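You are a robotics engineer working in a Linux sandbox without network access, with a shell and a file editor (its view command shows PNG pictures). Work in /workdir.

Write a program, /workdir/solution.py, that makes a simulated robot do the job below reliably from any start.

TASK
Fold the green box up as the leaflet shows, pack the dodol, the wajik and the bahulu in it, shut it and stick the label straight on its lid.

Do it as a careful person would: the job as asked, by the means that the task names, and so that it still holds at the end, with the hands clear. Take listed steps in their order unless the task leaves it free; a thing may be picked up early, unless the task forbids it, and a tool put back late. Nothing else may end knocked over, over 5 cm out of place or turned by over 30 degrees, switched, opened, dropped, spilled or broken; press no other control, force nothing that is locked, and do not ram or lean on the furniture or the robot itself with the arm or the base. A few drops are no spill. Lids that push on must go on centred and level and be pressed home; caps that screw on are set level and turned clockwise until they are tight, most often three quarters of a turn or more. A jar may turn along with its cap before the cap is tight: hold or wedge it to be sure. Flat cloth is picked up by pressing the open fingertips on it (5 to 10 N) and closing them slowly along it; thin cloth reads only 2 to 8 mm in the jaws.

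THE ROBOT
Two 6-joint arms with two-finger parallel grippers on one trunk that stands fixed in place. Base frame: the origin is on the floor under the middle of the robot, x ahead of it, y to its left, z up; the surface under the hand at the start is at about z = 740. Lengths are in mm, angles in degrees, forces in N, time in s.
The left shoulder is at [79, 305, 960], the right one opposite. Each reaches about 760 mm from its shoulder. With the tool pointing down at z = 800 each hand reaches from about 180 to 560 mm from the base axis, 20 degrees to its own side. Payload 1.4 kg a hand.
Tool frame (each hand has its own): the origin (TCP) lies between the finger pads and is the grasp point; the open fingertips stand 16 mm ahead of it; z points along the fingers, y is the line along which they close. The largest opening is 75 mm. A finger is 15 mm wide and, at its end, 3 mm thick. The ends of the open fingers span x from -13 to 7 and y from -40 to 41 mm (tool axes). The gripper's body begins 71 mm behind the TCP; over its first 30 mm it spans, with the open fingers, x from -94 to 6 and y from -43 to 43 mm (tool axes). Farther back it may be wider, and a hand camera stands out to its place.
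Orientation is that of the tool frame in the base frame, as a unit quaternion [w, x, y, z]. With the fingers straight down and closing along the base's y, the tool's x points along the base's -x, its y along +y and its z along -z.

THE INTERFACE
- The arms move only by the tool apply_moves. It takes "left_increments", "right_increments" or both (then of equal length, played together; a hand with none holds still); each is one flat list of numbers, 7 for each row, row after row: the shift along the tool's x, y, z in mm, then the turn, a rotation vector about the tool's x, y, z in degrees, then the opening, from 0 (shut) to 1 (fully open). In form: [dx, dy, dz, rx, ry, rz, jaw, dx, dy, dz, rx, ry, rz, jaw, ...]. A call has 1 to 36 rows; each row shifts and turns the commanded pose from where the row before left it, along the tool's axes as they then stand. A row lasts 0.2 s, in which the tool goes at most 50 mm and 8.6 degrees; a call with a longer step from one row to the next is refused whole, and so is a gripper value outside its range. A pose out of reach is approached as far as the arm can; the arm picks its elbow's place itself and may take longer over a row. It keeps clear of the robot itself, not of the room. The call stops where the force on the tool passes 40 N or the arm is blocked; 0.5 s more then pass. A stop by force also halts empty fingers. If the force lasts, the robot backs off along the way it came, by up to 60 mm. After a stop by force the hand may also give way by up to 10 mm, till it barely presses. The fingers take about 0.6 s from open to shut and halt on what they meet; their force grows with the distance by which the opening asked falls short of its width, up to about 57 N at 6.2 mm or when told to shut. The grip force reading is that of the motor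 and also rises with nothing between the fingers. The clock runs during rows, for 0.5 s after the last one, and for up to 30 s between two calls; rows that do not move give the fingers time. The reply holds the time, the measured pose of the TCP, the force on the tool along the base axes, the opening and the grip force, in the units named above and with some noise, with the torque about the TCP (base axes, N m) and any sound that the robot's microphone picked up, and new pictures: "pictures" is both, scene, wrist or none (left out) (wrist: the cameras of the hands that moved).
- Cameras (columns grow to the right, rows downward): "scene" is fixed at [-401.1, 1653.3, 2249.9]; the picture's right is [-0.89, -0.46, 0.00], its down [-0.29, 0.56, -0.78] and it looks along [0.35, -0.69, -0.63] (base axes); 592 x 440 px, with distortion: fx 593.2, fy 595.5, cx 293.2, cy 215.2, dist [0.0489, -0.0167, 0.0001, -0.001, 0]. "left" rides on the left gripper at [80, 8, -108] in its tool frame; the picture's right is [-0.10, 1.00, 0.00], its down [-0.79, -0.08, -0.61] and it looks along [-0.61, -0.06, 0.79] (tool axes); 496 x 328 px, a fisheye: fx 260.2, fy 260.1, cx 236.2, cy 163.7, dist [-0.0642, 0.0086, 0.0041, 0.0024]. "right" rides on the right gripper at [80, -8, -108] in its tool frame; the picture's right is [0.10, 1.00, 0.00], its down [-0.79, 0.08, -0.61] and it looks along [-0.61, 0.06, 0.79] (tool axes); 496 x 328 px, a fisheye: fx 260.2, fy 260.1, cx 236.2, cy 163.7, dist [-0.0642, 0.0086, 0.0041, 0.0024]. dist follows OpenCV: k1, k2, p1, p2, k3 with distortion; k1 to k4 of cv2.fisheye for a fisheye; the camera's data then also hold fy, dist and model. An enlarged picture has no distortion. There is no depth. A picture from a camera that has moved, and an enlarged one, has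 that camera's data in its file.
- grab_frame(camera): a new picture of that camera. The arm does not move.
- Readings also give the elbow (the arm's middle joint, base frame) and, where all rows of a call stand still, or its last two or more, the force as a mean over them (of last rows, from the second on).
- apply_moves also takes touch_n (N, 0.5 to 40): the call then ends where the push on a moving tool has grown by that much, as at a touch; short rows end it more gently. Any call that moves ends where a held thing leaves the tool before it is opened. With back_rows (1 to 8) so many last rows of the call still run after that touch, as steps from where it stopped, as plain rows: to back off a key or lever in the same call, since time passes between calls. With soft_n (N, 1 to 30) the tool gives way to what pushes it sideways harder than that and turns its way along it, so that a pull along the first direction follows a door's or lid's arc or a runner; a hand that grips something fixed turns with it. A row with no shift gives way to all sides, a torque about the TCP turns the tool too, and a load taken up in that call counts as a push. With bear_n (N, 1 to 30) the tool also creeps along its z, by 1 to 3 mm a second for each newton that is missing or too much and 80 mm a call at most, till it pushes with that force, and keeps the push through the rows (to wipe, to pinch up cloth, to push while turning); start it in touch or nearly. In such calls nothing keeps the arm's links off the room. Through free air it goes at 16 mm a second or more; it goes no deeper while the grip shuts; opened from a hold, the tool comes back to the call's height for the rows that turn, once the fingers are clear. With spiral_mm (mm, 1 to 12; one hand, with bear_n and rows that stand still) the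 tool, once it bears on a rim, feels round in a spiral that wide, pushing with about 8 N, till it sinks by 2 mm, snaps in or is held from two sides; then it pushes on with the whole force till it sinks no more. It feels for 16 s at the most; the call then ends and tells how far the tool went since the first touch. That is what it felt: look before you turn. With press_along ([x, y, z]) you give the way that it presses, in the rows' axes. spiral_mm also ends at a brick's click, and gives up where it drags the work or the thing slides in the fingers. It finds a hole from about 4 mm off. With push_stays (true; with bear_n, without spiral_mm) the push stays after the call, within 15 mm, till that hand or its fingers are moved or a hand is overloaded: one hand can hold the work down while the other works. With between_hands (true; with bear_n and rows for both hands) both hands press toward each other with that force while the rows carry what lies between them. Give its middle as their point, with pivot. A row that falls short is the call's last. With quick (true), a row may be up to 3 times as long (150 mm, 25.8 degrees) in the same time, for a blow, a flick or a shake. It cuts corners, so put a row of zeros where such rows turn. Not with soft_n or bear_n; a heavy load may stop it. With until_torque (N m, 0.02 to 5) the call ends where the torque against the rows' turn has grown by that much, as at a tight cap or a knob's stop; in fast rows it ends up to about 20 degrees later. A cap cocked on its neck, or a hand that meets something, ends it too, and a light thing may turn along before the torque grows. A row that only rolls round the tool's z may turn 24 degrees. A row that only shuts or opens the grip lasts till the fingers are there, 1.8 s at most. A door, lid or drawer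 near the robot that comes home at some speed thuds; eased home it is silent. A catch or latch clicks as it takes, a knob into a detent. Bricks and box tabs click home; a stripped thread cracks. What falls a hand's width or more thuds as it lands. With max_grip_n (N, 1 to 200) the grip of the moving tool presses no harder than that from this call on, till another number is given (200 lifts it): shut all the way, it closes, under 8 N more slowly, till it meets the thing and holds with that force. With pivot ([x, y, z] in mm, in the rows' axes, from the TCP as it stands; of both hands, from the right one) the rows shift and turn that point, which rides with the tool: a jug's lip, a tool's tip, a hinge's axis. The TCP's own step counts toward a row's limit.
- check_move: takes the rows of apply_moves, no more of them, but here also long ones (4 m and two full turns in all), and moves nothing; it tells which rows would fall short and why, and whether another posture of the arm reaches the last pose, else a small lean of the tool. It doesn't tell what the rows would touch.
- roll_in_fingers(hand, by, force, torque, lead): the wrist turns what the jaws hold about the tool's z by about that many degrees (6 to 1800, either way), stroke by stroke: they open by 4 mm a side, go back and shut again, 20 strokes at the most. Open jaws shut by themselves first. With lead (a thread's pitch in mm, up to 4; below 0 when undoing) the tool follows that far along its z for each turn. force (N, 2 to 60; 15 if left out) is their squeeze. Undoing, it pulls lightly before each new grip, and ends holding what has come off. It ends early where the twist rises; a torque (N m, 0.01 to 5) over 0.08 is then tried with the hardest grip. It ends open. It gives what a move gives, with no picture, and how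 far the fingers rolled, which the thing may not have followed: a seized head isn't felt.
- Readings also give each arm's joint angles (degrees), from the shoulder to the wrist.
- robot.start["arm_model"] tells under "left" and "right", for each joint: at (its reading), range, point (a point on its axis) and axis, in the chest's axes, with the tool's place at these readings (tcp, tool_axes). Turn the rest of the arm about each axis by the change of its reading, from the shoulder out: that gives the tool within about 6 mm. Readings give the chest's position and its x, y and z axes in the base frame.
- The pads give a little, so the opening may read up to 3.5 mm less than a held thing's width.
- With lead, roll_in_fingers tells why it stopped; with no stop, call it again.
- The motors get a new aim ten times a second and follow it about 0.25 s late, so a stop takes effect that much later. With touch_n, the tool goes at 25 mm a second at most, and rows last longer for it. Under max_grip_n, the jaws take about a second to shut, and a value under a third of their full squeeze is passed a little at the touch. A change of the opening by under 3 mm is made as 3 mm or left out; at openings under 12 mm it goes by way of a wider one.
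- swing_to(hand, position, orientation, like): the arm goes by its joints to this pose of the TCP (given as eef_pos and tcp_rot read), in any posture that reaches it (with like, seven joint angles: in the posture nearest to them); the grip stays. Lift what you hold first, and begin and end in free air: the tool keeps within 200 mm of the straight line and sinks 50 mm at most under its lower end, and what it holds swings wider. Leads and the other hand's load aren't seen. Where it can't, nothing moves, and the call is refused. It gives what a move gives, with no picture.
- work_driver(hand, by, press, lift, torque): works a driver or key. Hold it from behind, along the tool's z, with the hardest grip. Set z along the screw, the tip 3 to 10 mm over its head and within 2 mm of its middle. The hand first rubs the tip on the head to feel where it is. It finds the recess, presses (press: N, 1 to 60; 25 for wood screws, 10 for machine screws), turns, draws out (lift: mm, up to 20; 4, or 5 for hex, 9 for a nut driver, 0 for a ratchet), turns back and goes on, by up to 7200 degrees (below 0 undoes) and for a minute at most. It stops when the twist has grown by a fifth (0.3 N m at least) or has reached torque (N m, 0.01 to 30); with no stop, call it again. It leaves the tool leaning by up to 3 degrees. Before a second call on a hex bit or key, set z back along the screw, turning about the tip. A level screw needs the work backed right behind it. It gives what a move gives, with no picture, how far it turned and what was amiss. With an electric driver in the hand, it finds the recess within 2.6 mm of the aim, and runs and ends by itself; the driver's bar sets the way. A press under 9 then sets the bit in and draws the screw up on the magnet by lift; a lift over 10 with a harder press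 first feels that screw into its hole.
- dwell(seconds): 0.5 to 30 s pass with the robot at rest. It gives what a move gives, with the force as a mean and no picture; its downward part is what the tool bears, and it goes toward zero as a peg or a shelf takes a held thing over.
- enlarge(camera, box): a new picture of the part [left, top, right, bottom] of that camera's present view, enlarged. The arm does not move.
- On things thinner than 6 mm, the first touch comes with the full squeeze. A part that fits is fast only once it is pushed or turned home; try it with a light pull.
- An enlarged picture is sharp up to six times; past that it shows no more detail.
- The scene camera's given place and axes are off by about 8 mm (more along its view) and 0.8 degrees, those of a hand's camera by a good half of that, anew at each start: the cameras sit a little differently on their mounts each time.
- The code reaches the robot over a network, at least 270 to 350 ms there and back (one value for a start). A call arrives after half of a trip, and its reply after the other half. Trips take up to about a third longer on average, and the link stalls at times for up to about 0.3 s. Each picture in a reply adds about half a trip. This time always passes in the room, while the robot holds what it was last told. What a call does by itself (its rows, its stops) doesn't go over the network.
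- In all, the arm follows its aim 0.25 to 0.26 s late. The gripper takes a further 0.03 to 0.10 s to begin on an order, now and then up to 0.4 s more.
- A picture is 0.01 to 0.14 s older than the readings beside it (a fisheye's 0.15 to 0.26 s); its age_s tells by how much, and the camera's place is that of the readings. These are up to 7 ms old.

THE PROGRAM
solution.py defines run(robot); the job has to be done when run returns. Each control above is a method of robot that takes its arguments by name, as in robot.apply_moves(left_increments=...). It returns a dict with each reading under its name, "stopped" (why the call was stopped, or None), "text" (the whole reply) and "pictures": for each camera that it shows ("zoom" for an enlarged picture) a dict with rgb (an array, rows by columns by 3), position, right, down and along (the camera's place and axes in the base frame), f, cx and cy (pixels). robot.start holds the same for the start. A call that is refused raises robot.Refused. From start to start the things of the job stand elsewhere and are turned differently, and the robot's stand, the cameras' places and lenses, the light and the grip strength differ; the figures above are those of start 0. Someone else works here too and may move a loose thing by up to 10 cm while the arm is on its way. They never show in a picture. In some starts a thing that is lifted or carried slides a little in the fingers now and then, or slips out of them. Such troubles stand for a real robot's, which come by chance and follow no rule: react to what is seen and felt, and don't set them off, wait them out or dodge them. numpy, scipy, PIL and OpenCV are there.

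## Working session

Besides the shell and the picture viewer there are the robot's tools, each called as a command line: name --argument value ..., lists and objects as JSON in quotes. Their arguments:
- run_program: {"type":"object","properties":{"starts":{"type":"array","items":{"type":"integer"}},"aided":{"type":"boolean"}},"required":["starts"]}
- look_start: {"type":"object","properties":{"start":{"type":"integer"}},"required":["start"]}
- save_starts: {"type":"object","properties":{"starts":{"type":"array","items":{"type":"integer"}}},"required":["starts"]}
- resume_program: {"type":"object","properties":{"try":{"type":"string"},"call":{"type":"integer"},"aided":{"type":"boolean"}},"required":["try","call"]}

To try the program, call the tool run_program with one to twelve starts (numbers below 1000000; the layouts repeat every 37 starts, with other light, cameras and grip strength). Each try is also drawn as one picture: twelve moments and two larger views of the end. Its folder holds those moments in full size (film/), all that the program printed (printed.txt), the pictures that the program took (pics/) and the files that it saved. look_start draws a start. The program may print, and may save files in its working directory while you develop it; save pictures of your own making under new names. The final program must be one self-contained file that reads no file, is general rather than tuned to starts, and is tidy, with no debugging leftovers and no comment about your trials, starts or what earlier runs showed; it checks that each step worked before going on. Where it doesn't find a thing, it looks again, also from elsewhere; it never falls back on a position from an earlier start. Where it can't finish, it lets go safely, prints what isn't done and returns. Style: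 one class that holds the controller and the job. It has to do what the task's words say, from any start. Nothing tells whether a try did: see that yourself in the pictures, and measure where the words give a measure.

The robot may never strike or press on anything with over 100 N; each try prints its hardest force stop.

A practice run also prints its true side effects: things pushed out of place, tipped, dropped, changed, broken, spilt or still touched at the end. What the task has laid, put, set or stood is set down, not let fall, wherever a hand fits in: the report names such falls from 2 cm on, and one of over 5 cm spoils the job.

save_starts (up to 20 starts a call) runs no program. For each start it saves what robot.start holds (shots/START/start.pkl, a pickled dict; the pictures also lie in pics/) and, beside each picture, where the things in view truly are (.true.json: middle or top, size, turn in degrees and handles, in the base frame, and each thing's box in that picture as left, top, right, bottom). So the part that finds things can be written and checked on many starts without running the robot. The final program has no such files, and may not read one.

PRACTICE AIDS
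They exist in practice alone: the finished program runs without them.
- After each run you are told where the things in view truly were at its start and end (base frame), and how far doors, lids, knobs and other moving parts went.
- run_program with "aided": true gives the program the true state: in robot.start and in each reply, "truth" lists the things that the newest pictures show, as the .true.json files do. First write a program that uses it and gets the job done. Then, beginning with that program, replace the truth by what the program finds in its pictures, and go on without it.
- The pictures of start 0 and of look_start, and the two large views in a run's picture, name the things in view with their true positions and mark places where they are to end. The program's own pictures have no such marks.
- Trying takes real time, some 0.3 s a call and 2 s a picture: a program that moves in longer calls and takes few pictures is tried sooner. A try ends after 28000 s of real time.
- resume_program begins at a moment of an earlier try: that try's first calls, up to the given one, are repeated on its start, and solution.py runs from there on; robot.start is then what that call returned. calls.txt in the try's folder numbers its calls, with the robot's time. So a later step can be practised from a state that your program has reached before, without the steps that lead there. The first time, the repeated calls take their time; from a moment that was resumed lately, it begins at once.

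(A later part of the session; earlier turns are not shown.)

```bash
cd /workdir; python3 - <<'E'
from ed import edit
edit('50_pack.py',
("radii - side * balls[..., 0], 0).max(1)\n", "radii - side * balls[..., 0], 0).max(1).clip(max=13)\n"),
("* side * 9) @ goals[0]", "* side * 7) @ goals[0]"),
("tilts / 12 + out / 8 + max(norm(after) - 560, 260 - norm(after), 0) / 2 + 8 * abs(unit(after)[0])",
 "tilts / 12 + out / 8 + max(norm(after) - 560, 260 - norm(after), 0) / 2 + abs(unit(after)[0]) * (8 if norm(after) < 625 else -12)"),
("        step.name, step.aim = name, place @ moves[-1]\n        return step\n", "        step.name, step.aim = name, place @ moves[-1]\n        return step if norm(after) < max(norm(start), 610) else None\n"),
("""        jobs = [self.arrange(self.nudge_step(name, side, end), self.box) for side in (1, -1) for end in (1, 0, -1)]
""", """        steps = [self.nudge_step(name, side, end) for side in (1, -1) for end in (1, 0, -1)]
        jobs = [self.arrange(step, self.box) for step in steps if step]
"""))
E
cat > t8.py <<'E'
import sys; sys.argv=['x']; exec(open('dry.py').read().split("if __name__")[0])
P=__import__('builtins').print
k='dodol'
for x,y,yaw in ((734,312,-8),(735,312,90),(750,312,70)):
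  p=again(26,'dodol'); p.note(k,planar(x,y,yaw)); p.table_edge=min(260,x-50); p.obstacles['leaflet'][2][1]=225; out=[]
  for i in range(5):
    t=time.time(); a=len(p.takes(k)); t1=time.time(); b=a or len(p.takes(k,True)); t2=time.time()
    out.append((p.things[k][1][:2,3].astype(int).tolist(),int(heading(p.things[k][1])),a,b))
    if b: break
    try: p.free_sweet(k)
    except Exception as e: out.append(repr(e)); break
    if p.log[-1]!='nudge': out.append(p.log); break
  P(out,round(t1-t,1),round(t2-t1,1),round(time.time()-t2,1))
E
time python3 t8.py; cat ex/dev.py; cat ex/x2.py; cat ex/res.py
```

```text
[([734, 312], -8, 0, 0), ([664, 321], -8, 0, 0), ([595, 331], -8, 0, 61)] 0.1 2.2 0.0
[([735, 312], 89, 0, 0), ['>397,55,-112']] 0.1 2.0 3.6
[([750, 312], 70, 0, 0), ([726, 246], 70, 0, 0), ([702, 180], 70, 0, 0), ([678, 114], 70, 0, 0), ([654, 48], 70, 0, 0), ['nudge', 'nudge', 'nudge', 'nudge', '>377,75,-112']] 0.1 2.0 4.1

import os, pickle, re, time, traceback
np.set_printoptions(precision=1, suppress=True, linewidth=220)
START = int(re.findall(r'start(\d+)', os.getcwd() + 'start0')[0])
OUT = open('out.txt', 'w', buffering=1)
def short(k): return ''.join(w[0] for w in k.split()) if ' ' in k else k
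def say(*a): __import__('builtins').print(*a, file=OUT)
class Spy:
    def __init__(s, robot):
        s.r, s.start, s.n, s.truth, s.Refused = robot, robot.start, 0, {}, robot.Refused
        s.note(robot.start)
    def note(s, r):
        s.fresh = {t['name']: t for t in r.get('truth', [])}; s.truth.update(s.fresh)
        for k, v in r.items():
            if ('sound' in k or 'heard' in k or 'micro' in k): say('   SOUND', k, v)
            if 'out of reach' in k: say('   STOPPED', k, v)
        for l in r.get('text', '').split('\n'):
            if re.search('click|thud|sound|hear|microph|crack', l): say('   TEXT', l[:200])
        if r.get('stopped'): say('   STOPPED', r['stopped'])
        return r
    def __getattr__(s, k):
        f = getattr(s.r, k)
        def g(**kw): s.n += 1; return s.note(f(**kw))
        return g
class Dev(Packer):
    def __init__(s, robot):
        s.views = []; super().__init__(Spy(robot))
    def now(s, n): return s.robot.truth.get('green box ' + {'front': 'front wall', 'back': 'back wall', 'tuck': 'tuck flap'}.get(n, n.replace('inner', 'inner wall').replace('outer', 'outer wall').replace('top', 'wall top').replace('wing', 'lid wing')), {}).get('now', 0.0)
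    def cheat(s):
        for n in list(s.panels)[1:]: s.angles[n] = s.now(n)
    def state(s, tag, *hs):
        o = f"[{s.robot.n}] {tag} t={s.reply['t']}"
        B = s.box
        for h in hs:
            M = s.where(h); o += f" | {h[0]} tip{carry(inv(B), M[:3, 3])} err{(M[:3, 3] - s.arms[h].goal[:3, 3]) @ B[:3, :3]} F{s.reply[h + '_wrist_force'] @ B[:3, :3]} w{s.width(h)}"
        tr = s.robot.fresh.values()
        say(o, *[f"B{t['centre'][0]:.0f},{t['centre'][1]:.0f},{t['centre'][2]:.0f},{t['yaw']:.0f},{t['tilt']}" for t in tr if t['name'] == 'green box'],
            *[''.join(w[0] for w in t['name'].split()[2:]) + '=%.1f' % t['now'] for t in sorted(tr, key=lambda t: t['name']) if 'now' in t and abs(t['now']) > .5])
    def look(s, h, view=None, guesses=({},)):
        view = view or s.shoot(h); t = time.time(); n = len(s.box_places)
        a0, u0, b0 = dict(s.angles), dict(s.unsure), s.box_places[-1:]; f = super().look(h, view, guesses)
        s.views.append(dict(h=h, n=s.robot.n, reply={k: v for k, v in s.reply.items() if k not in ('pictures', 'text')}, camera=view.camera, q=view.q, truth=dict(s.robot.truth), angles=a0, unsure=u0, guesses=guesses, learnt={k: s.arms[k].learnt for k in HANDS}, box=b0, balls=view.balls, fit=f and dict(eye=f.eye, normal=f.normal, pull=f.pull), place=len(s.box_places) - 1))
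        say(f"  look {h} [{s.robot.n}]", 'NONE' if f is None else f"hits {f.hits} {f.share:.2f} misfit {s.looks[-1].misfit:.0f} place {s.box_places[-1]} {'NEW' * (len(s.box_places) > n)} " + ' '.join(f'{short(k)}={v:.0f}({s.now(k):.0f})~{f.doubt[k]:.1f}' for k, v in f.angles.items() if abs(v - s.now(k)) > 3 or k in guesses[0]), f'{time.time() - t:.1f}s')
        return f
    def dump(s):
        pickle.dump(dict(views=s.views, start={k: v for k, v in s.robot.start.items()}, learnt={h: s.arms[h].learnt for h in HANDS}), open('log.pkl', 'wb'))
def run(robot):
    p = Dev(robot)
    try: experiment(p)
    except Exception: say(traceback.format_exc())
    p.dump()
def _begin(s, job):
    g = job.step.goals[job.index, 0]
    say(f"=== {job.step.title} by {job.hand} t={s.reply['t']} cost {job.cost:.0f} along {g[:3, 2] * 10} box {s.box_places[-1]}", 'to %s' % np.r_[job.way[-1, :2, 3], heading(job.way[-1])] if hasattr(job, 'way') else ''); Packer.begin(s, job)
def _play(s, job, phase, scale=1.0, **o):
    Packer.play(s, job, phase, scale, **o); s.state(f'{phase} x{scale:.2f}', job.hand, *([job.holder.hand] if job.holder else []))
Dev.begin, Dev.play = _begin, _play
def _recover(s, e): say('SNAG', e); Packer.recover(s, e)
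Dev.recover = _recover
def print(*a): pass
import glob
def _begin(s, job):
    g = job.step.goals[job.index, 0]
    say(f"=== {job.step.title} by {job.hand} t={s.reply['t']} cost {job.cost:.0f} along {g[:3, 2] * 10} box {s.box_places[-1]}", 'to %s' % np.r_[job.way[-1, :2, 3], heading(job.way[-1])] if hasattr(job, 'way') else ''); Packer.begin(s, job)
def _play(s, job, phase, **o):
    Packer.play(s, job, phase, **o); s.state(phase, job.hand, *([job.holder.hand] if job.holding else []))
    if re.search(SNAP, job.step.title + ':' + phase): zoom(s, s.where(job.hand)[:3, 3], job.step.title + ':' + phase)
def zoom(s, point, tag='', half=46):
    if SIM(s): return
    c = s.robot.start['pictures']['scene']; u, v = np.clip(project(c, carry(inv(camera_pose(c)), point)), 50, (540, 390))
    r = s.robot.enlarge(camera='scene', box=[int(u - half), int(v - half * .75), int(u + half), int(v + half * .75)])
    im = cv2.resize(r['pictures']['zoom']['rgb'][..., ::-1], (400, 300), interpolation=cv2.INTER_AREA); cv2.putText(im, f'{s.robot.n} {tag}', (4, 14), 0, .45, (0, 255, 255), 1); cv2.imwrite(f'z{s.robot.n:04d}.png', im)
Dev.begin, Dev.play = _begin, _play
SNAP = '^(roll|raise|lid back|back wall|peel|lay|shut|push .* ear).*:(over|down|squeeze|leave|on|pinch|off|tuck|home|lift)'
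def _recover(s, e): say('SNAG', e); Packer.recover(s, e)
Dev.recover = _recover
def print(*a): pass
def SIM(p): return 'err' in vars(p.robot.r)
def _fit_mount(p, view):
    if not SIM(p): return Packer.fit_mount(p, view)
    h = view.hand; a = p.arms[h]
    a.mean[12:18] = a.learnt[12:18] = p.robot.r.err[h][12:18] + p.random.normal(0, 1, 6) * np.repeat((.08, .5), 3); a.weight[12:18, 12:18] = np.diag(np.repeat((.1, .6), 3) ** -2.)
Dev.fit_mount = _fit_mount
def true_pose_of(p, name, z=TABLE):
    t = p.robot.truth[name]; return vars(p).get('offset', np.eye(4)) @ planar(*t['centre'][:2], t['yaw'], z)
def report_things(p):
    for name, (far, place) in [*p.things.items(), *((k, (0, p.box @ v)) for k, v in p.packed.items())]:
        key = {'feeder': 'label feeder'}.get(name, name)
        if key in p.robot.truth:
            d = inv(true_pose_of(p, key)) @ place; say(f'   thing {name} far {far:.0f} at {place[:2, 3]} {heading(place):.0f} off {d[:2, 3]} {wrap(2 * heading(d)) / 2:.1f}')
def start_up(p):
    p.get_bearings(); t = p.robot.truth['green box']; p.offset = p.box @ inv(planar(*t['centre'][:2], t['yaw']))
    say('edge', p.table_edge, 'offset', p.offset[:2, 3], heading(p.offset), 't', p.reply['t']); report_things(p)
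def checkpoint(p, k):
    if SIM(p):
        v, p.views = p.views, []; log = p.robot.r.__dict__.pop('log', None)
        pickle.dump((p.__dict__ | dict(robot=None), p.robot.r, p.robot.n), open(f'ck{k}.pkl', 'wb')); p.views = v; p.robot.r.log = log
    else: pickle.dump((p.__dict__ | dict(robot=None, views=[]), p.robot.start, p.robot.truth, p.robot.n), open(f'ck{k}_call{p.robot.n}.pkl', 'wb')); p.dump()
def true_place(s):
    M = true_pose_of(s, 'green box'); return np.r_[M[:2, 3], heading(M)]
def _inspect(s, h, after, disturbed=()):
    ok = Packer.inspect(s, h, after, disturbed); off = wrap(s.box_places[-1] - true_place(s))
    bad = {n: (round(s.angles[n]), round(s.now(n))) for n in list(s.panels)[1:] if 'top' not in n and abs(s.flap_angle(n) - s.now(n) - (s.now(n.replace('inner', 'top')) if 'inner' in n else 0)) > 9}
    if norm(off * (1, 1, 3)) > 12: bad['place'] = off
    if bad or not ok: say('   INSPECT', ok, bad)
    if bad: s.cheat(); s.unsure = dict.fromkeys(s.unsure, 2.); s.box_places.append(true_place(s)); s.adjust(); s.touched = True; s.look(h)
    return ok
Dev.inspect = _inspect
def _persist(s, lack, one_try, tries):
    def f():
        s.k = vars(s).get('k', 0) + 1; checkpoint(s, s.k); say(f'steps {s.k} {lack}')
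        if s.reply['t'] > LIMIT or s.k > STEPS: raise Over
        try: return one_try()
        except (Snag, Over): raise
        except Exception: say(traceback.format_exc()); s.errors = vars(s).get('errors', 0) + 1; raise Snag('error') if s.errors < 3 else Over
    Packer.persist(s, lack, f, tries)
Dev.persist = _persist
def stages(p):
    p.persist('fold', p.fold_tray, 75); say('TRAY DONE')
    for name in SWEETS: p.persist(name, lambda: p.pack(name), 12); report_things(p)
    p.persist('shut', p.shut_lid, 10); p.persist('label', p.stick_label, 5); say('ALL DONE')
def experiment(p, first=0):
    if not first: start_up(p); checkpoint(p, 0)
    try: stages(p)
    except (Over, Snag) as e: say('END', repr(e))
    p.state('end')
LIMIT, STEPS = 3000, 99
def resumed(robot, path):
    state, start, truth, n = pickle.load(open(path, 'rb'))
    p = Dev.__new__(Dev); p.__dict__.update(state); p.robot = Spy(robot); p.robot.start, p.robot.n = start, n; p.robot.truth = {**truth, **p.robot.truth}
    return p
real	0m45.791s
user	0m44.676s
sys	0m1.092s
```

```bash
cd /workdir; python3 - <<'E'
from ed import edit
edit('50_pack.py',
("place @ moves[:, None] @ pose(turns, np.c_[side * out, 29 * end + 0 * out, 8 + 0 * out])", "place @ pose(turns, carry(moves, np.c_[side * out, 29 * end + 0 * out, 8 + 0 * out]))"))
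s=open('/workdir/ex/x2.py').read()
s=s.replace("p.persist('shut', p.shut_lid, 10)","p.persist('shut', p.shut_lid, 20)")
s=s.replace("        if s.reply['t'] > LIMIT or s.k > STEPS: raise Over","        if s.reply['t'] > LIMIT or s.k > STEPS or max(vars(s).get('count', {0: 0}).values()) > REPEAT: raise Over")
s=s.replace("def _begin(s, job):\n","def _begin(s, job):\n    c = vars(s).setdefault('count', {}); key = job.step.title\n    if key.split()[0] in ('roll', 'raise', 'shut', 'lid', 'back'): c[key] = c.get(key, 0) + 1\n")
s=s.replace("LIMIT, STEPS = 3000, 99","LIMIT, STEPS, REPEAT = 1900, 99, 3")
open('/workdir/ex/x2.py','w').write(s)
E
grep -n "def inspect" -A42 src/20_vision.py; cat sim/tr.py; cat ck.sh many.sh
```

```text
354:    def inspect(self, h, after, disturbed=()):
355-        """Finds out how the creases stand that a step should have brought to these angles."""
356-        after = {name: angle for name, angle in after.items() if name in self.panels}
357-        before = {name: self.angles[name] for name in after}
358-        guesses = [{name: before[name] + (after[name] - before[name]) * t for name in after} for t in (1, 0, 0.55, 1.25)]
359-        self.angles.update(after)
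360-        self.unsure.update({name: max(self.unsure[name], 2.5) for name in self.unsure if abs(self.angles[name]) > 8})
361-        names = [name for name in after if "top" not in name]
362-        self.unsure.update({**dict.fromkeys(disturbed, 7.0), **dict.fromkeys(after, 3.0), **dict.fromkeys(names, 12.0)})
363-        middle = np.mean([carry(self.folded()[name], [*self.panels[name].outline.mean(0), 0]) for name in ["floor", *names]], 0)
364-        for attempt in range(6):
365-            hand = h if attempt % 3 < 2 else OTHER[h]
366-            if attempt or self.insight(hand, self.arms[hand].goal, names) < 0.7:
367-                goals, far = self.vantages(hand, carry(self.box, middle))
368-                near = np.argsort(far + (far < 35 * bool(attempt)) * 500)[:30]
369-                if not len(near):
370-                    continue
371-                best = max(near, key=lambda k: self.insight(hand, goals[k], names) - far[k] / 400 + self.random.uniform(0, 0.1))
372-                with suppress(Snag):
373-                    self.reach(hand, goals[best], OPEN)
374-            fit = self.look(hand, guesses=guesses if after else ({},))
375-            if fit and all(fit.doubt[name] < 4 + 5 * ("inner" in name) and fit.seen[name].sum() >= 0.4 * len(fit.seen[name]) for name in names):
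376-                return True
377-            self.unsure.update(dict.fromkeys(names, 12.0))
378-        return False
379-
380-    def calibrate(self, h, count):
381-        """Looks at the flat blank from postures that differ widely. Returns the views."""
382-        a, n, views = self.arms[h], 3000, []
383-        tips = np.c_[self.random.uniform(220, 470, n), self.box[1, 3] + self.random.uniform(-240, 240, n),
384-                     TABLE + self.random.uniform(95, 190, n)]
385-        goals = pose(spin(np.c_[self.random.uniform(-42, 42, (n, 2)), np.zeros(n)], 1.0)
386-                     @ spin(Z, self.random.uniform(-180, 180, n)) @ spin(Y, 180.0), tips)
387-        q, spare = self.motor_angles(h, goals)
388-        goals, q = goals[spare > 8], q[spare > 8]
389-        local = carry(inv(goals @ a.mount) @ self.box, self.edges.points[::6])
390-        pixels = project(self.robot.start["pictures"][h], local)
391-        good = (((pixels > 10) & (pixels < (485, 230))).all(-1) & (local[..., 2] > 0)).mean(-1) > 0.55
392-        body = self.body(h, q[good], OPEN)
393-        good[good] = np.minimum(self.room(body), self.apart(body, self.stance(OTHER[h]))) > 25
394-        goals, q = goals[good], q[good] * (2, 2, 1.5, 1, 1, 0.5)
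395-        chosen = [norm(q - q.mean(0)).argmax()]
396-        while len(chosen) < min(count, len(q)):
"""Harness for single-step trials: from tr import *; p, r = fresh(start, angles, place)"""
import sys, os, time, pickle, traceback
os.environ['OPENBLAS_NUM_THREADS'] = '1'; sys.path.insert(0, '/workdir/sim'); import sim
from sim import *
d = '/workdir/sim/out/run_start9_' + os.environ.get('TAG', 't'); os.makedirs(d, exist_ok=True); os.chdir(d); open('prog.py', 'w').write(open('/workdir/solution.py').read()); sys.path.insert(0, d)
import prog
pre = dict(inner=45, top=8); pre2 = dict(pre, wing=88, tuck=82); pre3 = dict(pre2, front=83); pre4 = dict(pre3, back=82, lid=-62); pre6 = dict(pre4, front_ear=80, back_ear=80)
pre7 = dict(pre6, outer=90, top=90, inner=90, front=88, back=88, front_ear=90, back_ear=90)
def fresh(n, angles, place, seed=0, clear=True):
    state, r, calls = pickle.load(open(f'/workdir/sim/out/run_start{n}/ck0.pkl', 'rb')); p = prog.Dev(r)
    p.__dict__.update({a: b for a, b in state.items() if a not in ('robot', 'panels', 'edges', 'hand', 'fingers', 'radii', 'rim')}); p.robot.n = calls; p.random = np.random.default_rng(seed)
    r.film = True; r.log = prog.OUT
    for name, v in angles.items():
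        name = name.replace('_', ' ')
        for m in [name] if name in p.angles else ['left ' + name, 'right ' + name]: p.angles[m] = v; i = r.cn.index(m); r.d.qpos[r.ca[i]] = np.radians(v); r.rest[i] = v; p.unsure[m] = 3.
    for h in HANDS: p.park(h)
    def setb(body, P): a = r.m.jnt_qposadr[r.m.body(body).jntadr[0]]; r.d.qpos[a:a + 3] = P[:3, 3] / 1e3; r.d.qpos[a + 3:a + 7] = Rotation.from_matrix(P[:3, :3]).as_quat()[[3, 0, 1, 2]]
    r.setb = setb if False else None
    P = planar(*place, 740.05); setb('floor', inv(p.offset) @ P)
    if clear:
        for i, k in enumerate(prog.SWEETS): setb(k, planar(300 + 100 * i, 800, 0, 749.1)); p.note(k, None)
    r.d.qvel[:] = 0; mj.mj_forward(r.m, r.d); r.idle(1); p.box_places.append(np.array(place, float)); p.touched = True; p.adjust(); p.wait(.5); p.inspect('left', {})
    return p, r
def do(p, step, move=False):
    job = p.arrange(step, p.box)
    if not job: return None
    b0 = prog.true_place(p); ok = 'ok'
    try: job.step.run(job)
    except prog.Snag as e: ok = str(e)[:30]; p.recover(e)
    p.wait(.5); return job, ok, prog.true_place(p) - b0
def keep(r): pickle.dump(r.frames, open('frames.pkl', 'wb'))
def resume(n, k, tag=''):
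    state, r, calls = pickle.load(open(f'/workdir/sim/out/run_start{n}{tag}/ck{k}.pkl', 'rb')); p = prog.Dev(r)
    p.__dict__.update({a: b for a, b in state.items() if a not in ('robot', 'panels', 'edges', 'hand', 'fingers', 'radii', 'rim')}); p.robot.n = calls; r.film = True; r.log = prog.OUT
    return p, r
def show(views, name='/workdir/v/f.png', cols=3):
    ims = [np.uint8(v.rgb * (0.6 + 0.4 * v.free[..., None])) for v in views if v is not None]
    while len(ims) % cols: ims.append(ims[0] * 0)
    cv2.imwrite(name, np.vstack([np.hstack(ims[i:i + cols]) for i in range(0, len(ims), cols)])[..., ::-1])
#!/bin/bash
# fresh ck0 for some starts
cd /workdir; cp solution.py /tmp/keep.py; echo "STEPS = 1
def experiment(p, first=0): start_up(p); checkpoint(p, 0)" >> solution.py
for n in "$@"; do python3 sim/go.py $n & [ $(jobs -r | wc -l) -ge 2 ] && wait -n; done; wait; cp /tmp/keep.py solution.py
#!/bin/bash
# many.sh starts: runs solution.py on the stand-in and sums up
cd /workdir
for n in "$@"; do python3 sim/go.py $n $K & [ $(jobs -r | wc -l) -ge 2 ] && wait -n; done; wait
for n in "$@"; do ./sm.sh sim/out/run_start$n/out.txt | sed -E 's/ (lt|rt|li|ri)=\S+//g' | cut -c1-150; grep -m1 -A40 Traceback sim/out/run_start$n/out.txt | grep -m1 -B5 -E '^[A-Za-z_.]*(Error|Snag)'; done
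```

```bash
cd /workdir; python3 - <<'E'
from ed import edit
edit('20_vision.py',
("def inspect(self, h, after, disturbed=()):", "def inspect(self, h, after, disturbed=(), mishaps=()):"),
("for t in (1, 0, 0.55, 1.25)]\n", "for t in (1, 0, 0.55, 1.25)]\n        guesses[2:] = mishaps or guesses[2:]\n"))
edit('30_plan.py', ("after={}, disturbs=(), needs=(),", "after={}, disturbs=(), mishaps=(), needs=(),"))
edit('40_fold.py', ("self.inspect(job.hand, job.step.after, job.step.disturbs)", "self.inspect(job.hand, job.step.after, job.step.disturbs, job.step.mishaps)"),
("        step.after = {outer: 90, **self.flap_at(name, 180)}\n", "        step.after = {outer: 90, **self.flap_at(name, 180)}\n        step.mishaps = [{outer: a, side + \" top\": top, name: 92} for a, top in ((57, 12), (75, 30))]\n"))
edit('50_pack.py', ("""["tuck"], 10.0\n""", """["tuck"], 10.0\n        step.mishaps = [{"lid": angle} for angle in (10, 30, 46, 60, 76)]\n"""))
s=open('/workdir/ex/x2.py').read()
s=s.replace("def _inspect(s, h, after, disturbed=()):\n    ok = Packer.inspect(s, h, after, disturbed)","def _inspect(s, h, after, *more):\n    ok = Packer.inspect(s, h, after, *more)")
open('/workdir/ex/x2.py','w').write(s)
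s=open('/workdir/dry.py').read()
s=s.replace("def inspect(s, h, after, disturbed=()):","def inspect(s, h, after, *more):")
open('/workdir/dry.py','w').write(s)
E
./mk.sh x2; ls sim/out/ | head -40; grep -n "latch\|click" sim/sim.py | head; cat > sim/s1.py <<'E'
from tr import *
p, r = fresh(9, dict(pre7, lid=-66), eval(sys.argv[1]))
print({k: round(p.now(k)) for k in list(p.panels)[1:]})
for i in range(2):
    try:
        if p.shut_lid(): break
    except Exception: print(traceback.format_exc()[-600:]); break
    print({k: (round(p.angles[k]), round(p.now(k))) for k in ('lid', 'tuck', 'left wing', 'right wing')})
keep(r)
E
cd sim; (TAG=a timeout 400 python3 s1.py "(390,20,-62)" & TAG=b timeout 400 python3 s1.py "(400,0,-90)"; wait); cut -c1-230 out/run_start9_a/out.txt | tail -30
```

```text
dry0_dodol.pkl
dry11_dodol.pkl
dry12_dodol.pkl
dry12_lid.pkl
dry13_dodol.pkl
dry14_dodol.pkl
dry14_lid.pkl
dry15_dodol.pkl
dry15_lid.pkl
dry16_dodol.pkl
dry17_dodol.pkl
dry17_lid.pkl
dry18_dodol.pkl
dry19_dodol.pkl
dry19_lid.pkl
dry1_dodol.pkl
dry20_dodol.pkl
dry21_dodol.pkl
dry22_dodol.pkl
dry22_lid.pkl
dry23_dodol.pkl
dry23_lid.pkl
dry24_dodol.pkl
dry25_dodol.pkl
dry26_dodol.pkl
dry2_dodol.pkl
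dry2_lid.pkl
dry3_dodol.pkl
dry3_lid.pkl
dry4_dodol.pkl
dry4_lid.pkl
dry5_dodol.pkl
dry6_dodol.pkl
dry7_dodol.pkl
dry8_dodol.pkl
dry8_lid.pkl
dry9_dodol.pkl
dry9_lid.pkl
run_start0
run_start1
{'front': 88, 'back': 86, 'lid': -71, 'tuck': 82, 'left front ear': 90, 'left back ear': 90, 'left outer': 90, 'left top': 90, 'left inner': 90, 'left wing': 88, 'right front ear': 90, 'right back ear': 90, 'right outer': 90, 'right top': 90, 'right inner': 90, 'right wing': 88}
Traceback (most recent call last):
  File "/workdir/sim/s1.py", line 6, in <module>
    if p.shut_lid(): break
       ~~~~~~~~~~^^
  File "/workdir/sim/out/run_start9_a/prog.py", line 2199, in shut_lid
    self.advance([(0, step) for step in steps])
    ~~~~~~~~~~~~^^^^^^^^^^^^^^^^^^^^^^^^^^^^^^^
  File "/workdir/sim/out/run_start9_a/prog.py", line 1912, in advance
    raise Snag("no step can be done with the box where it is")
prog.Snag: no step can be done with the box where it is

{'front': 88, 'back': 86, 'lid': -71, 'tuck': 82, 'left front ear': 90, 'left back ear': 90, 'left outer': 90, 'left top': 90, 'left inner': 90, 'left wing': 88, 'right front ear': 90, 'right back ear': 90, 'right outer': 90, 'right top': 90, 'right inner': 90, 'right wing': 88}
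{'lid': (-72, -71), 'tuck': (81, 82), 'left wing': (88, 88), 'right wing': (86, 88)}
{'lid': (30, 30), 'tuck': (82, 83), 'left wing': (88, 88), 'right wing': (88, 88)}
   SOUND sound click, click
  look left [43] hits 253 0.88 misfit 2 place [389.9  19.  -62.5] NEW  0.1s
```

```bash
cd /workdir/sim; cut -c1-200 out/run_start9_b/out.txt | sed -E 's/ (fw|l[a-z]{1,2}w?|r[a-z]{1,3})=(88|89|90|87|86|91)\.[0-9]//g' | tail -24; cat film.py | head -30
```

```text
   SOUND sound click, click
  look left [43] hits 152 0.65 misfit 0 place [402.6  -1.9 -88.5] NEW  0.3s
=== slide by front by left t=99.1 cost -33 along [  0.   0. -10.] box [402.6  -1.9 -88.5] to [ 384.9  -18.1 -152.5]
  look left [45] hits 318 0.76 misfit 1 place [400.2  -0.5 -89.9]   0.6s
[46] pinch t=108.6 | l tip[-70.  -53.   35.7] err[2.1 1.  0.7] F[-4.8 -7.4  6.5] w2.8 B396,-11,742,-90,0 bw=86.3 l=-71.0
[48] leave t=115.1 | l tip[-72.2 -54.   91.1] err[-0.2  0.1  0.6] F[ 0.  -1.7 -4. ] w34.0 B387,-29,741,-152,0 bw=86.3 l=-71.0 rfe
  look left [49] hits 360 0.81 misfit 3 place [ 391.   -17.5 -152.7] NEW front=88(89)~1.6 0.5s
=== shut the lid by right t=115.3 cost -40 along [-2.4  0.7 -9.7] box [ 391.   -17.5 -152.7] 
  look right [52] hits 368 0.78 misfit 1 place [ 391.3  -18.1 -152.5]   0.1s
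[55] over t=138.0 | r tip[ 46.5 -15.5 117.1] err[-2.5  3.4  3.6] F[8.9 5.3 2. ] w75.2 | l tip[-99.7 -15.2  65.8] err[0.6 2.9 1.2] F[-4.5  4.2 13.4] w0 B387,-29,741,-152,0 bw=89.2 lfe=
[56] tuck t=140.0 | r tip[ 40.1  16.7 122.9] err[-8.8 21.5 11.1] F[-9.1  0.8  6.2] w53.6 | l tip[-107.5  -14.9   65.2] err[-7.2  3.2  0.7] F[-4.   2.  13.2] w0 B393,-25,741,-152,0 bw=89.2 lbe=
   SIM t=144.0 call 59: left camera touches lid 4.6
   SIM t=144.0 call 59: left camera touches tuck 4.7
[59] down t=144.6 | r tip[ 27.   11.9 117.4] err[-21.9  31.6  26.3] F[-0.   5.  13.3] w51.8 | l tip[-123.   -24.3   36.3] err[-22.6  -6.3 -28.3] F[-3.9  1.4  4.8] w0 B405,-18,741,-152,0 bw=89.2 fw=89.
   SIM t=145.2 call 60: left palm touches tuck 1.8
   SIM t=146.2 call 60: left palm touches tuck 3.3
[60] home t=147.9 | r tip[ 33.1 -24.5  95.7] err[-15.8  38.   25. ] F[ 7.1  8.4 23.9] w75.8 | l tip[-119.6  -45.7   17.7] err[-19.3 -27.7 -46.8] F[-4.6 -0.8  0.1] w0 B399,-17,742,-151,0 bw=89.1 fw=89.
   SIM t=149.2 call 61: left palm touches left wing 0.9
[61] leave t=150.1 | r tip[ 46.8 -60.9 132.3] err[-2.1  1.8  1.6] F[-0.5  0.7 -2.9] w75.0 | l tip[-102.5  -42.4   21.2] err[ -2.2 -24.3 -43.4] F[-4.1  2.8  1.3] w0 B368,0,741,-158,0 bw=89.2 lb
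  look right [63] hits 223 0.74 misfit 0 place [ 369.1    9.  -161.7] NEW lid=30(30)~1.1 1.1s
"""film.py start calls [fx,fy,fz] [f]"""
import sys, pickle; sys.path.insert(0, '/workdir/sim'); from sim import *
n = int(sys.argv[1].split("_")[0]); r = Robot(n); F = dict(pickle.load(open(f"/workdir/sim/out/run_start{sys.argv[1]}/frames.pkl", "rb"))); ims = []
frm = eval(sys.argv[3]) if len(sys.argv) > 3 else (330, 330, 300)
for c in eval(sys.argv[2]):
    r.d.qpos[:] = F[c]; mj.mj_forward(r.m, r.d); im = r.snap(frm, f=float(sys.argv[4]) if len(sys.argv) > 4 else 480).copy(); cv2.putText(im, str(c), (4, 16), 0, .55, (255, 255, 0), 1); ims.append(im)
while len(ims) % 3: ims.append(ims[0] * 0)
cv2.imwrite('/workdir/v/f.png', np.vstack([np.hstack(ims[i:i + 3]) for i in range(0, len(ims), 3)])[..., ::-1])
```

```bash
cd /workdir/sim; grep -E '^\[(55|56|59|60)\]' out/run_start9_b/out.txt | grep -oE ' (l|tf|llw|rlw)=[0-9.-]+' | tr -d '\n'; python3 film.py 9_b "[53,54,55,56,57,58]" "(300,250,150)" 620
```

```text
 llw=88.0 l=32.4 rlw=88.0 tf=82.5 llw=88.0 l=10.2 rlw=88.0 tf=117.1 llw=88.0 l=14.2 rlw=88.0 tf=120.9 llw=88.3 l=42.1 rlw=88.3 tf=91.4
```

View /workdir/v/f.png

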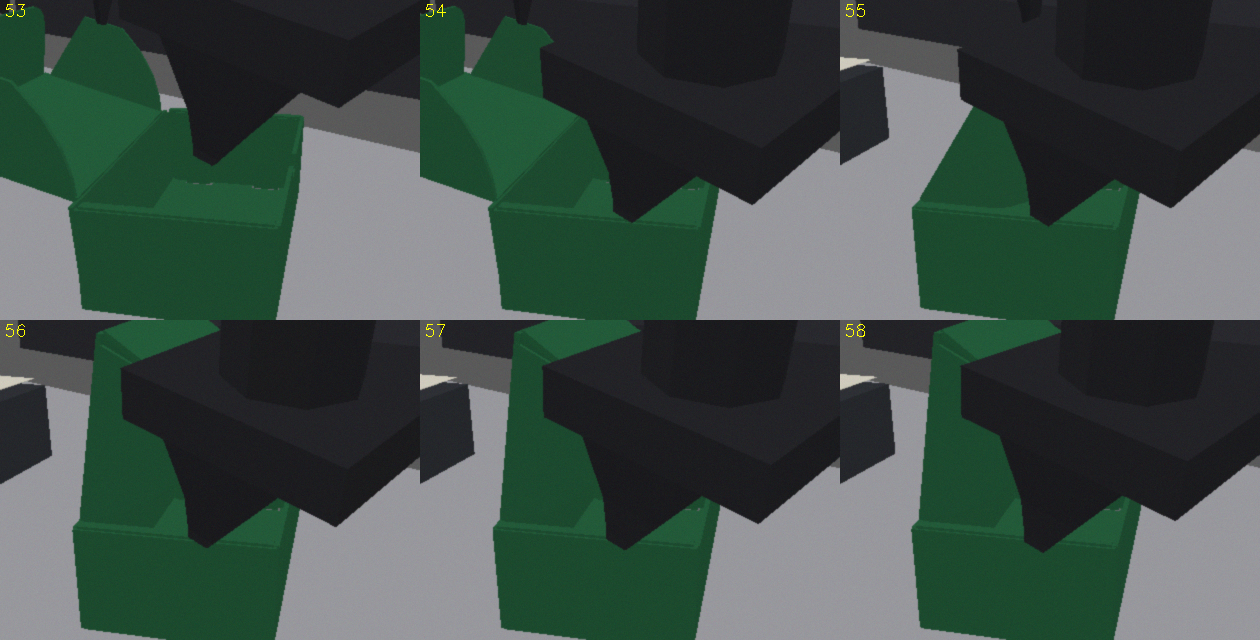

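```bash
cd /workdir; python3 - <<'E'
from ed import edit
edit('50_pack.py',
(('''    def shut_step(self, tilt):''', '''    def press_step(self'''), '''    def shut_step(self, tilt, start):
        """The rear finger swings the lid over; the front one bends the tuck in behind the front wall.

        A lid that leans far back is only stood up, while the other hand holds the box.
        """
        spot, flip, lean = choices((0, 24, -24, 48, -48), (1, -1), (0, 14, -14, 28, -28))
        x, costs = X * flip[:, None], abs(lean) / 4 + abs(spot) / 8 + abs(tilt) / 3
        turns = spin(X, tilt) @ aimed(-Z * cos(lean[:, None]) + x * sin(lean[:, None]), x)
        across, down = spin(X, tilt) @ Y, spin(X, tilt) @ -Z

        def at(lid, tuck=None, clear=0, up=0, press=1.0, **more):
            angles, radius = {"lid": lid, "tuck": tuck or self.angles["tuck"]}, np.interp(lid, (-50, 20, 72, 90), (13, 30, 30, 20))
            frames = self.folded(angles)
            along, normal = frames["lid"][:3, 1], frames["tuck"][:3, 2]
            corner = carry(frames["lid"], self.panels["tuck"].hinge * Y + HALF_CARD * Y)
            rear = corner + radius * (down if along @ across > 0 else -along)
            jaw = (rear - corner) @ normal / (across @ normal) if tuck else OPEN
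            tip = np.c_[-6.3 * np.sign(lean), np.sign(turns[:, 1, 1]) * jaw / 2, 0 * lean]
            return to(placed(turns, rear + across * clear + Z * up + X * spot[:, None], tip), jaw=jaw, at=tip, angles=angles,
                      force=frames["lid"][:3, 2] * press, **more)

        first, last = min(start, 40), 25 if start < -35 else 52
        ways = dict(above=[at(first, None, 8, 70, 0)],
                    over=[at(first, None, 8, 0, 0)] + [at(lid) for lid in np.linspace(first, last, 2 + int((last - first) / 13))])
        if start < -35:
            step = self.step("stand the lid up", self.push, costs, ("lid", "tuck"), True, **ways,
                             leave=[at(5, press=0), at(-10, None, 0, 55, 0)])
            step.after, step.holds, step.hold = {"lid": 0}, dict(over=3), 7.0
            step.mishaps = [{"lid": angle} for angle in (-40, -20, 15)]
            return step
        step = self.step(
            "shut the lid", self.shut, costs, ("lid", "tuck"), **ways, tuck=[at(52, tuck, rows=3) for tuck in (95, 112, 130)],
            down=[at(lid, 130, rows=2) for lid in (58, 64, 70)],
            home=[at(72, rows=3), at(82, rows=2), at(90, press=3, rows=2), at(90, press=14, rows=3), to(rows=2)],
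            leave=[at(90, press=0, rows=2), at(90, None, 0, 60, 0)])
        step.after, step.disturbs, step.mishaps = {"lid": 90}, ["tuck"], [{"lid": angle} for angle in (30, 46, 60, 76)]
        return step

    def shut(self, job):
        self.begin(job)
        for phase in ("over", "tuck", "down", "home", "leave"):
            self.play(job, phase, max_grip_n=200)
            if phase == "over":
                self.settle(job.hand)

'''),
(('''            steps, needs = [self.shut_step(tilt) for tilt in (14, 4)]''', '''            self.failures.pop("press the lid home", 0)'''),
'''            steps = [self.lay_step(self.peels())]
            for start in (0, self.angles["lid"]) if self.angles["lid"] < -35 else (self.angles["lid"],):
                needs, steps = steps, [self.shut_step(tilt, start) for tilt in (2, -7)]
                for step in steps:
                    step.needs = needs
'''))
edit('40_fold.py', (' and self.angles["lid"] < 0]', ']'))
E
./mk.sh x2; cat > sim/s1.py <<'E'
from tr import *
p, r = fresh(9, dict(pre7, lid=-66), eval(sys.argv[1]))
for i, k in enumerate(prog.SWEETS):
    a = r.m.jnt_qposadr[r.m.body(k).jntadr[0]]; P = inv(p.offset) @ p.box @ planar((i - 1) * 54, 3, 0, 12.3); r.d.qpos[a:a + 3] = P[:3, 3] / 1e3; r.d.qpos[a + 3:a + 7] = Rotation.from_matrix(P[:3, :3]).as_quat()[[3, 0, 1, 2]]; p.note(k, p.box @ planar((i - 1) * 54, 3, 0, 0))
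for i in range(5):
    try:
        if p.shut_lid(): break
    except Exception: print(traceback.format_exc()[-200:])
    print({k: (round(p.angles[k]), round(p.now(k))) for k in ('lid', 'tuck', 'left wing', 'right wing')})
keep(r)
E
cat > sim/lg.sh <<'E'
sed -E 's/ (fw|bw|l[fboiw][a-z]{0,2}|r[a-z]{1,3}|llw)=(88|89|90|87|86|91)\.[0-9]//g' /workdir/sim/out/run_start9_$1/out.txt | grep -v '  look' | cut -c1-210 | tail -${2:-24}
E
cd sim; (TAG=a timeout 400 python3 s1.py "(390,20,-62)" & TAG=b timeout 400 python3 s1.py "(400,0,-90)"; wait); bash lg.sh a; bash lg.sh b
```

```text
{'lid': (-70, -71), 'tuck': (81, 82), 'left wing': (88, 88), 'right wing': (88, 88)}
{'lid': (13, 10), 'tuck': (82, 83), 'left wing': (88, 88), 'right wing': (87, 88)}
{'lid': (53, 49), 'tuck': (83, 82), 'left wing': (88, 88), 'right wing': (87, 88)}
{'lid': (53, 50), 'tuck': (83, 82), 'left wing': (88, 88), 'right wing': (87, 88)}
{'lid': (54, 51), 'tuck': (83, 82), 'left wing': (88, 88), 'right wing': (87, 88)}
{'lid': (-69, -71), 'tuck': (82, 82), 'left wing': (88, 88), 'right wing': (87, 88)}
{'lid': (-32, -33), 'tuck': (83, 82), 'left wing': (87, 88), 'right wing': (88, 88)}
{'lid': (54, 53), 'tuck': (82, 82), 'left wing': (87, 88), 'right wing': (88, 88)}
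{'lid': (53, 49), 'tuck': (83, 83), 'left wing': (87, 88), 'right wing': (88, 88)}
{'lid': (52, 48), 'tuck': (82, 83), 'left wing': (87, 88), 'right wing': (88, 88)}
=== slide by front by left t=99.1 cost -33 along [  0.   0. -10.] box [389.9  19.  -62.5] to [352.   -3.  -22.5]
[46] pinch t=109.0 | l tip[-43.4 -53.5  36. ] err[1.5 0.5 0.9] F[-1.5 -1.6  7.3] w2.7 B385,9,741,-62,0 l=-71.0 tf=82.1
[48] leave t=114.7 | l tip[-43.7 -52.   91. ] err[1.3 2.1 0.4] F[-1.4  1.8 -3.8] w34.0 B352,-3,741,-22,0 l=-71.0 tf=82.1
=== stand the lid up by left t=114.9 cost -46 along [ 2.4 -1.2 -9.6] box [352.    3.2 -22.4] 
[54] over t=132.1 | l tip[  8.3   8.8 150. ] err[2.3 5.  4.9] F[-10.5   6.    1.7] w75.0 | r tip[ 94.2 -14.4  66.1] err[-2.   1.7  1.3] F[ 2.8  0.6 10.8] w0 B353,-3,741,-21,0 l=11.5 tf=82.7
[58] leave t=139.5 | l tip[  6.4  55.3 206.9] err[-0.2  0.   0.3] F[-0.5 -0.7 -4.5] w75.0 | r tip[ 94.2 -14.5  66.2] err[-2.   1.5  1.4] F[ 2.3  1.  11. ] w0 B353,-3,741,-21,0 l=9.5 tf=82.7
=== shut the lid by left t=141.3 cost -27 along [ 2.4 -1.2 -9.6] box [357.1   4.8 -22.1] 
[64] over t=152.0 | l tip[  4.2 -32.1 125.5] err[-0.5 -2.1  0.1] F[-9.8  5.6  0.4] w75.0 B353,-2,741,-21,0 l=47.0 tf=82.5
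[67] tuck t=156.7 | l tip[  5.8 -14.5 125.7] err[  1.4 -10.3   3.5] F[ 9.7 -5.5  2.4] w23.1 B353,-2,741,-21,0 l=49.7 tf=89.0
[68] down t=158.7 | l tip[  5.8 -25.5 107. ] err[ 1.2 -6.5  3.9] F[0.7 0.4 5.3] w23.1 B353,-2,741,-21,0 l=63.8 tf=83.9
[69] home t=161.9 | l tip[  4.7 -50.3  75.9] err[-0.2 11.2 -6. ] F[-2.6  5.  14.4] w75.0 B353,-2,741,-21,0 l=86.0 tf=47.5
[70] leave t=164.2 | l tip[  6.5 -58.7 142.1] err[1.6 2.9 0.2] F[-0.2  1.6 -3.6] w75.0 B353,-2,741,-21,0 l=48.8 tf=82.5
=== shut the lid by right t=164.3 cost -32 along [  0.    0.3 -10. ] box [355.1   3.6 -22.1] 
[75] over t=177.2 | r tip[ -3.4 -36.8 114. ] err[-3.5 -4.9 -2.3] F[4.  9.3 1. ] w75.0 B353,-2,741,-21,0 l=52.4 tf=82.5
[78] tuck t=181.9 | r tip[ -1.3 -17.  116.1] err[ -1.4 -11.1  -1.1] F[ -4.4 -11.8   0. ] w23.1 B353,-2,741,-21,0 l=58.5 tf=89.5
[79] down t=183.9 | r tip[ -1.3 -28.4  97.5] err[-1.4 -8.5 -0.3] F[4.3 8.2 2.3] w23.3 B353,-2,741,-21,0 l=69.1 tf=86.5
[80] home t=187.1 | r tip[  0.9 -55.2  70.4] err[ 0.9  7.9 -2. ] F[ 0.2  4.9 11.2] w75.1 B353,-2,741,-21,0 l=85.6 tf=50.4
[81] leave t=189.4 | r tip[ -2.3 -60.9 133.7] err[-2.4  2.2  1.3] F[-0.9  0.7 -3.7] w75.0 B353,-2,741,-21,0 l=50.3 tf=82.5
=== shut the lid by right t=189.5 cost -32 along [  0.    0.3 -10. ] box [355.    5.1 -22.1] 
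[85] over t=196.0 | r tip[ -2.3 -37.9 113.4] err[-3.1 -5.4 -2.5] F[4.3 9.4 1.2] w75.0 B353,-2,741,-21,0 l=52.9 tf=82.5
[88] tuck t=200.7 | r tip[ -1.5 -17.8 115.6] err[ -2.3 -11.3  -1.2] F[ -4.6 -11.8   0.1] w23.1 B353,-2,741,-21,0 l=59.0 tf=88.7
[89] down t=202.7 | r tip[ -1.1 -29.3  96.7] err[-1.9 -8.8 -0.6] F[4.2 9.  2.4] w23.2 B353,-2,741,-21,0 l=69.7 tf=85.5
[90] home t=205.9 | r tip[  1.8 -55.2  70.6] err[ 0.9  8.3 -1.3] F[ 0.   5.8 12.1] w75.1 B353,-2,741,-21,0 l=85.4 tf=51.7
[91] leave t=208.1 | r tip[ -1.4 -61.4 133.2] err[-2.2  2.1  1.2] F[-1.1  0.2 -4.2] w75.0 B353,-2,741,-21,0 l=51.3 tf=82.5
[46] pinch t=108.8 | l tip[-43.8 -52.3  39.2] err[2.7 3.2 2.4] F[-4.1 -5.1  7. ] w2.8 B391,-11,741,-90,0 l=-71.0 tf=82.1
[48] leave t=115.5 | l tip[-44.8 -54.3  92.8] err[ 0.2 -0.2  0.7] F[-1.6  1.9 -3.8] w34.0 B361,-18,741,-24,0 bw=85.5 liw=105.5 lwt=74.2 l=-71.1 riw=105.6 rwt=74.1 tf=82.1
=== stand the lid up by left t=115.7 cost -46 along [ 2.4  0.3 -9.7] box [359.9 -10.8 -24.2] 
[54] over t=131.4 | l tip[-42.1  10.2 139.2] err[-1.2  6.4  2.6] F[-8.6  6.2  1.3] w75.0 | r tip[103.5 -27.7  44.2] err[  5.4  -8.4 -20.3] F[2.2 0.2 3.4] w0 B356,-21,741,-20,0 liw=105.5 lwt=74.2 l=5.2 riw=105.5
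   SIM t=137.5 call 58: right camera touches tuck 0.2
[58] leave t=139.0 | l tip[-41.3  58.5 197.9] err[-0.3  0.   0.1] F[-0.1 -0.7 -4.5] w75.0 | r tip[ 98.8 -33.8  41.3] err[  0.8 -14.5 -23.3] F[0.8 0.  3.7] w0 B351,-21,741,-21,0 liw=105.5 lwt=74.2 l=-32.9 riw=10
=== shut the lid by left t=140.8 cost -29 along [ 2.4  0.3 -9.7] box [357.1  -9.1 -20.6] 
[64] over t=153.2 | l tip[  4.3 -39.1 114.7] err[ 0.  -1.8 -0.1] F[-10.1   7.5   0.3] w75.0 B348,-16,741,-20,0 liw=105.5 lwt=74.2 l=51.7 riw=105.5 rwt=74.2 tf=82.5
[67] tuck t=157.8 | l tip[  6.  -23.1 118. ] err[  1.8 -11.8   2.3] F[ 9.7 -7.5  2.3] w23.1 B348,-16,741,-20,0 liw=105.5 lwt=74.2 l=55.3 riw=105.5 rwt=74.2 tf=90.0
[68] down t=159.9 | l tip[  5.9 -32.1  98.9] err[ 1.6 -7.5  3.3] F[0.9 0.  4.9] w23.1 B348,-16,741,-20,0 liw=105.5 lwt=74.2 l=68.8 riw=105.5 rwt=74.2 tf=84.1
[69] home t=163.1 | l tip[  4.4 -51.2  78.7] err[-0.1 15.2  9.3] F[-9.8  9.7 18.9] w75.1 B348,-16,741,-20,0 liw=105.4 lwt=74.3 l=78.0 riw=105.5 rwt=74.2 tf=80.7
[70] leave t=165.3 | l tip[  6.1 -62.8 130.4] err[1.8 3.5 0.9] F[-0.7  2.3 -3.5] w75.0 B348,-16,741,-20,0 liw=105.3 lwt=74.3 l=52.6 riw=105.5 rwt=74.2 tf=82.5
=== shut the lid by right t=165.5 cost -32 along [  0.    0.3 -10. ] box [351.9  -5.8 -20.6] 
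[75] over t=178.7 | r tip[ -2.4 -43.4 111.5] err[-2.9 -3.7 -1.8] F[4.1 8.9 1. ] w75.0 B347,-17,741,-20,0 liw=105.0 lwt=74.5 l=55.3 riw=105.6 rwt=74.1 tf=82.4
[78] tuck t=183.3 | r tip[ -1.7 -24.7 113.7] err[ -2.3 -10.9  -0.4] F[ -4.6 -11.    0.6] w23.1 B347,-17,741,-20,0 liw=104.8 lwt=74.6 l=57.4 riw=105.6 rwt=74.1 tf=88.2
[79] down t=185.4 | r tip[ -1.4 -33.2  93.8] err[-1.9 -6.2 -0.2] F[4.2 7.8 1.8] w23.1 B347,-17,741,-20,0 liw=104.7 lwt=74.6 l=71.8 riw=105.5 rwt=74.1 tf=83.7
[80] home t=188.6 | r tip[  1.1 -54.4  78. ] err[ 0.5 14.3 10.2] F[ 3.7  6.9 20.5] w75.1 B348,-16,741,-20,0 liw=104.5 lwt=74.7 l=78.1 riw=105.5 rwt=74.2 tf=80.0
[81] leave t=190.8 | r tip[ -1.3 -66.2 129.5] err[-1.8  2.2  1.6] F[-0.6  0.7 -3.6] w75.0 B348,-16,741,-20,0 liw=104.4 lwt=74.7 l=48.8 riw=105.5 rwt=74.2 tf=82.7
=== shut the lid by right t=191.0 cost -32 along [  0.    0.3 -10. ] box [351.7  -9.1 -20.3] 
[85] over t=197.6 | r tip[ -3.  -37.6 113.7] err[-3.2 -4.5 -2.1] F[4.5 9.  1.2] w75.0 B348,-16,741,-20,0 liw=104.2 lwt=74.9 l=52.5 riw=105.5 rwt=74.2 tf=82.5
[88] tuck t=202.3 | r tip[ -2.3 -20.6 116.3] err[ -2.5 -13.4  -0.3] F[ -4.8 -11.5   0.7] w23.2 B347,-16,741,-20,0 liw=104.2 lwt=74.9 l=55.4 riw=105.5 rwt=74.2 tf=90.4
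[89] down t=204.3 | r tip[ -1.9 -29.9  96.7] err[-2.2 -8.8 -0.4] F[4.5 8.2 2.3] w23.2 B347,-16,741,-20,0 liw=104.2 lwt=74.9 l=69.8 riw=105.5 rwt=74.2 tf=85.0
[90] home t=207.5 | r tip[  0.5 -52.2  78.9] err[ 0.2 11.8  7.1] F[ 3.1  8.8 17.9] w75.1 B348,-16,741,-20,0 liw=104.2 lwt=74.9 l=78.1 riw=105.5 rwt=74.2 tf=79.7
[91] leave t=209.8 | r tip[ -1.9 -61.7 133.1] err[-2.2  2.3  1.3] F[-0.9  0.4 -4.2] w75.0 B348,-16,741,-20,0 liw=104.2 lwt=74.9 l=48.0 riw=105.5 rwt=74.2 tf=82.5
```

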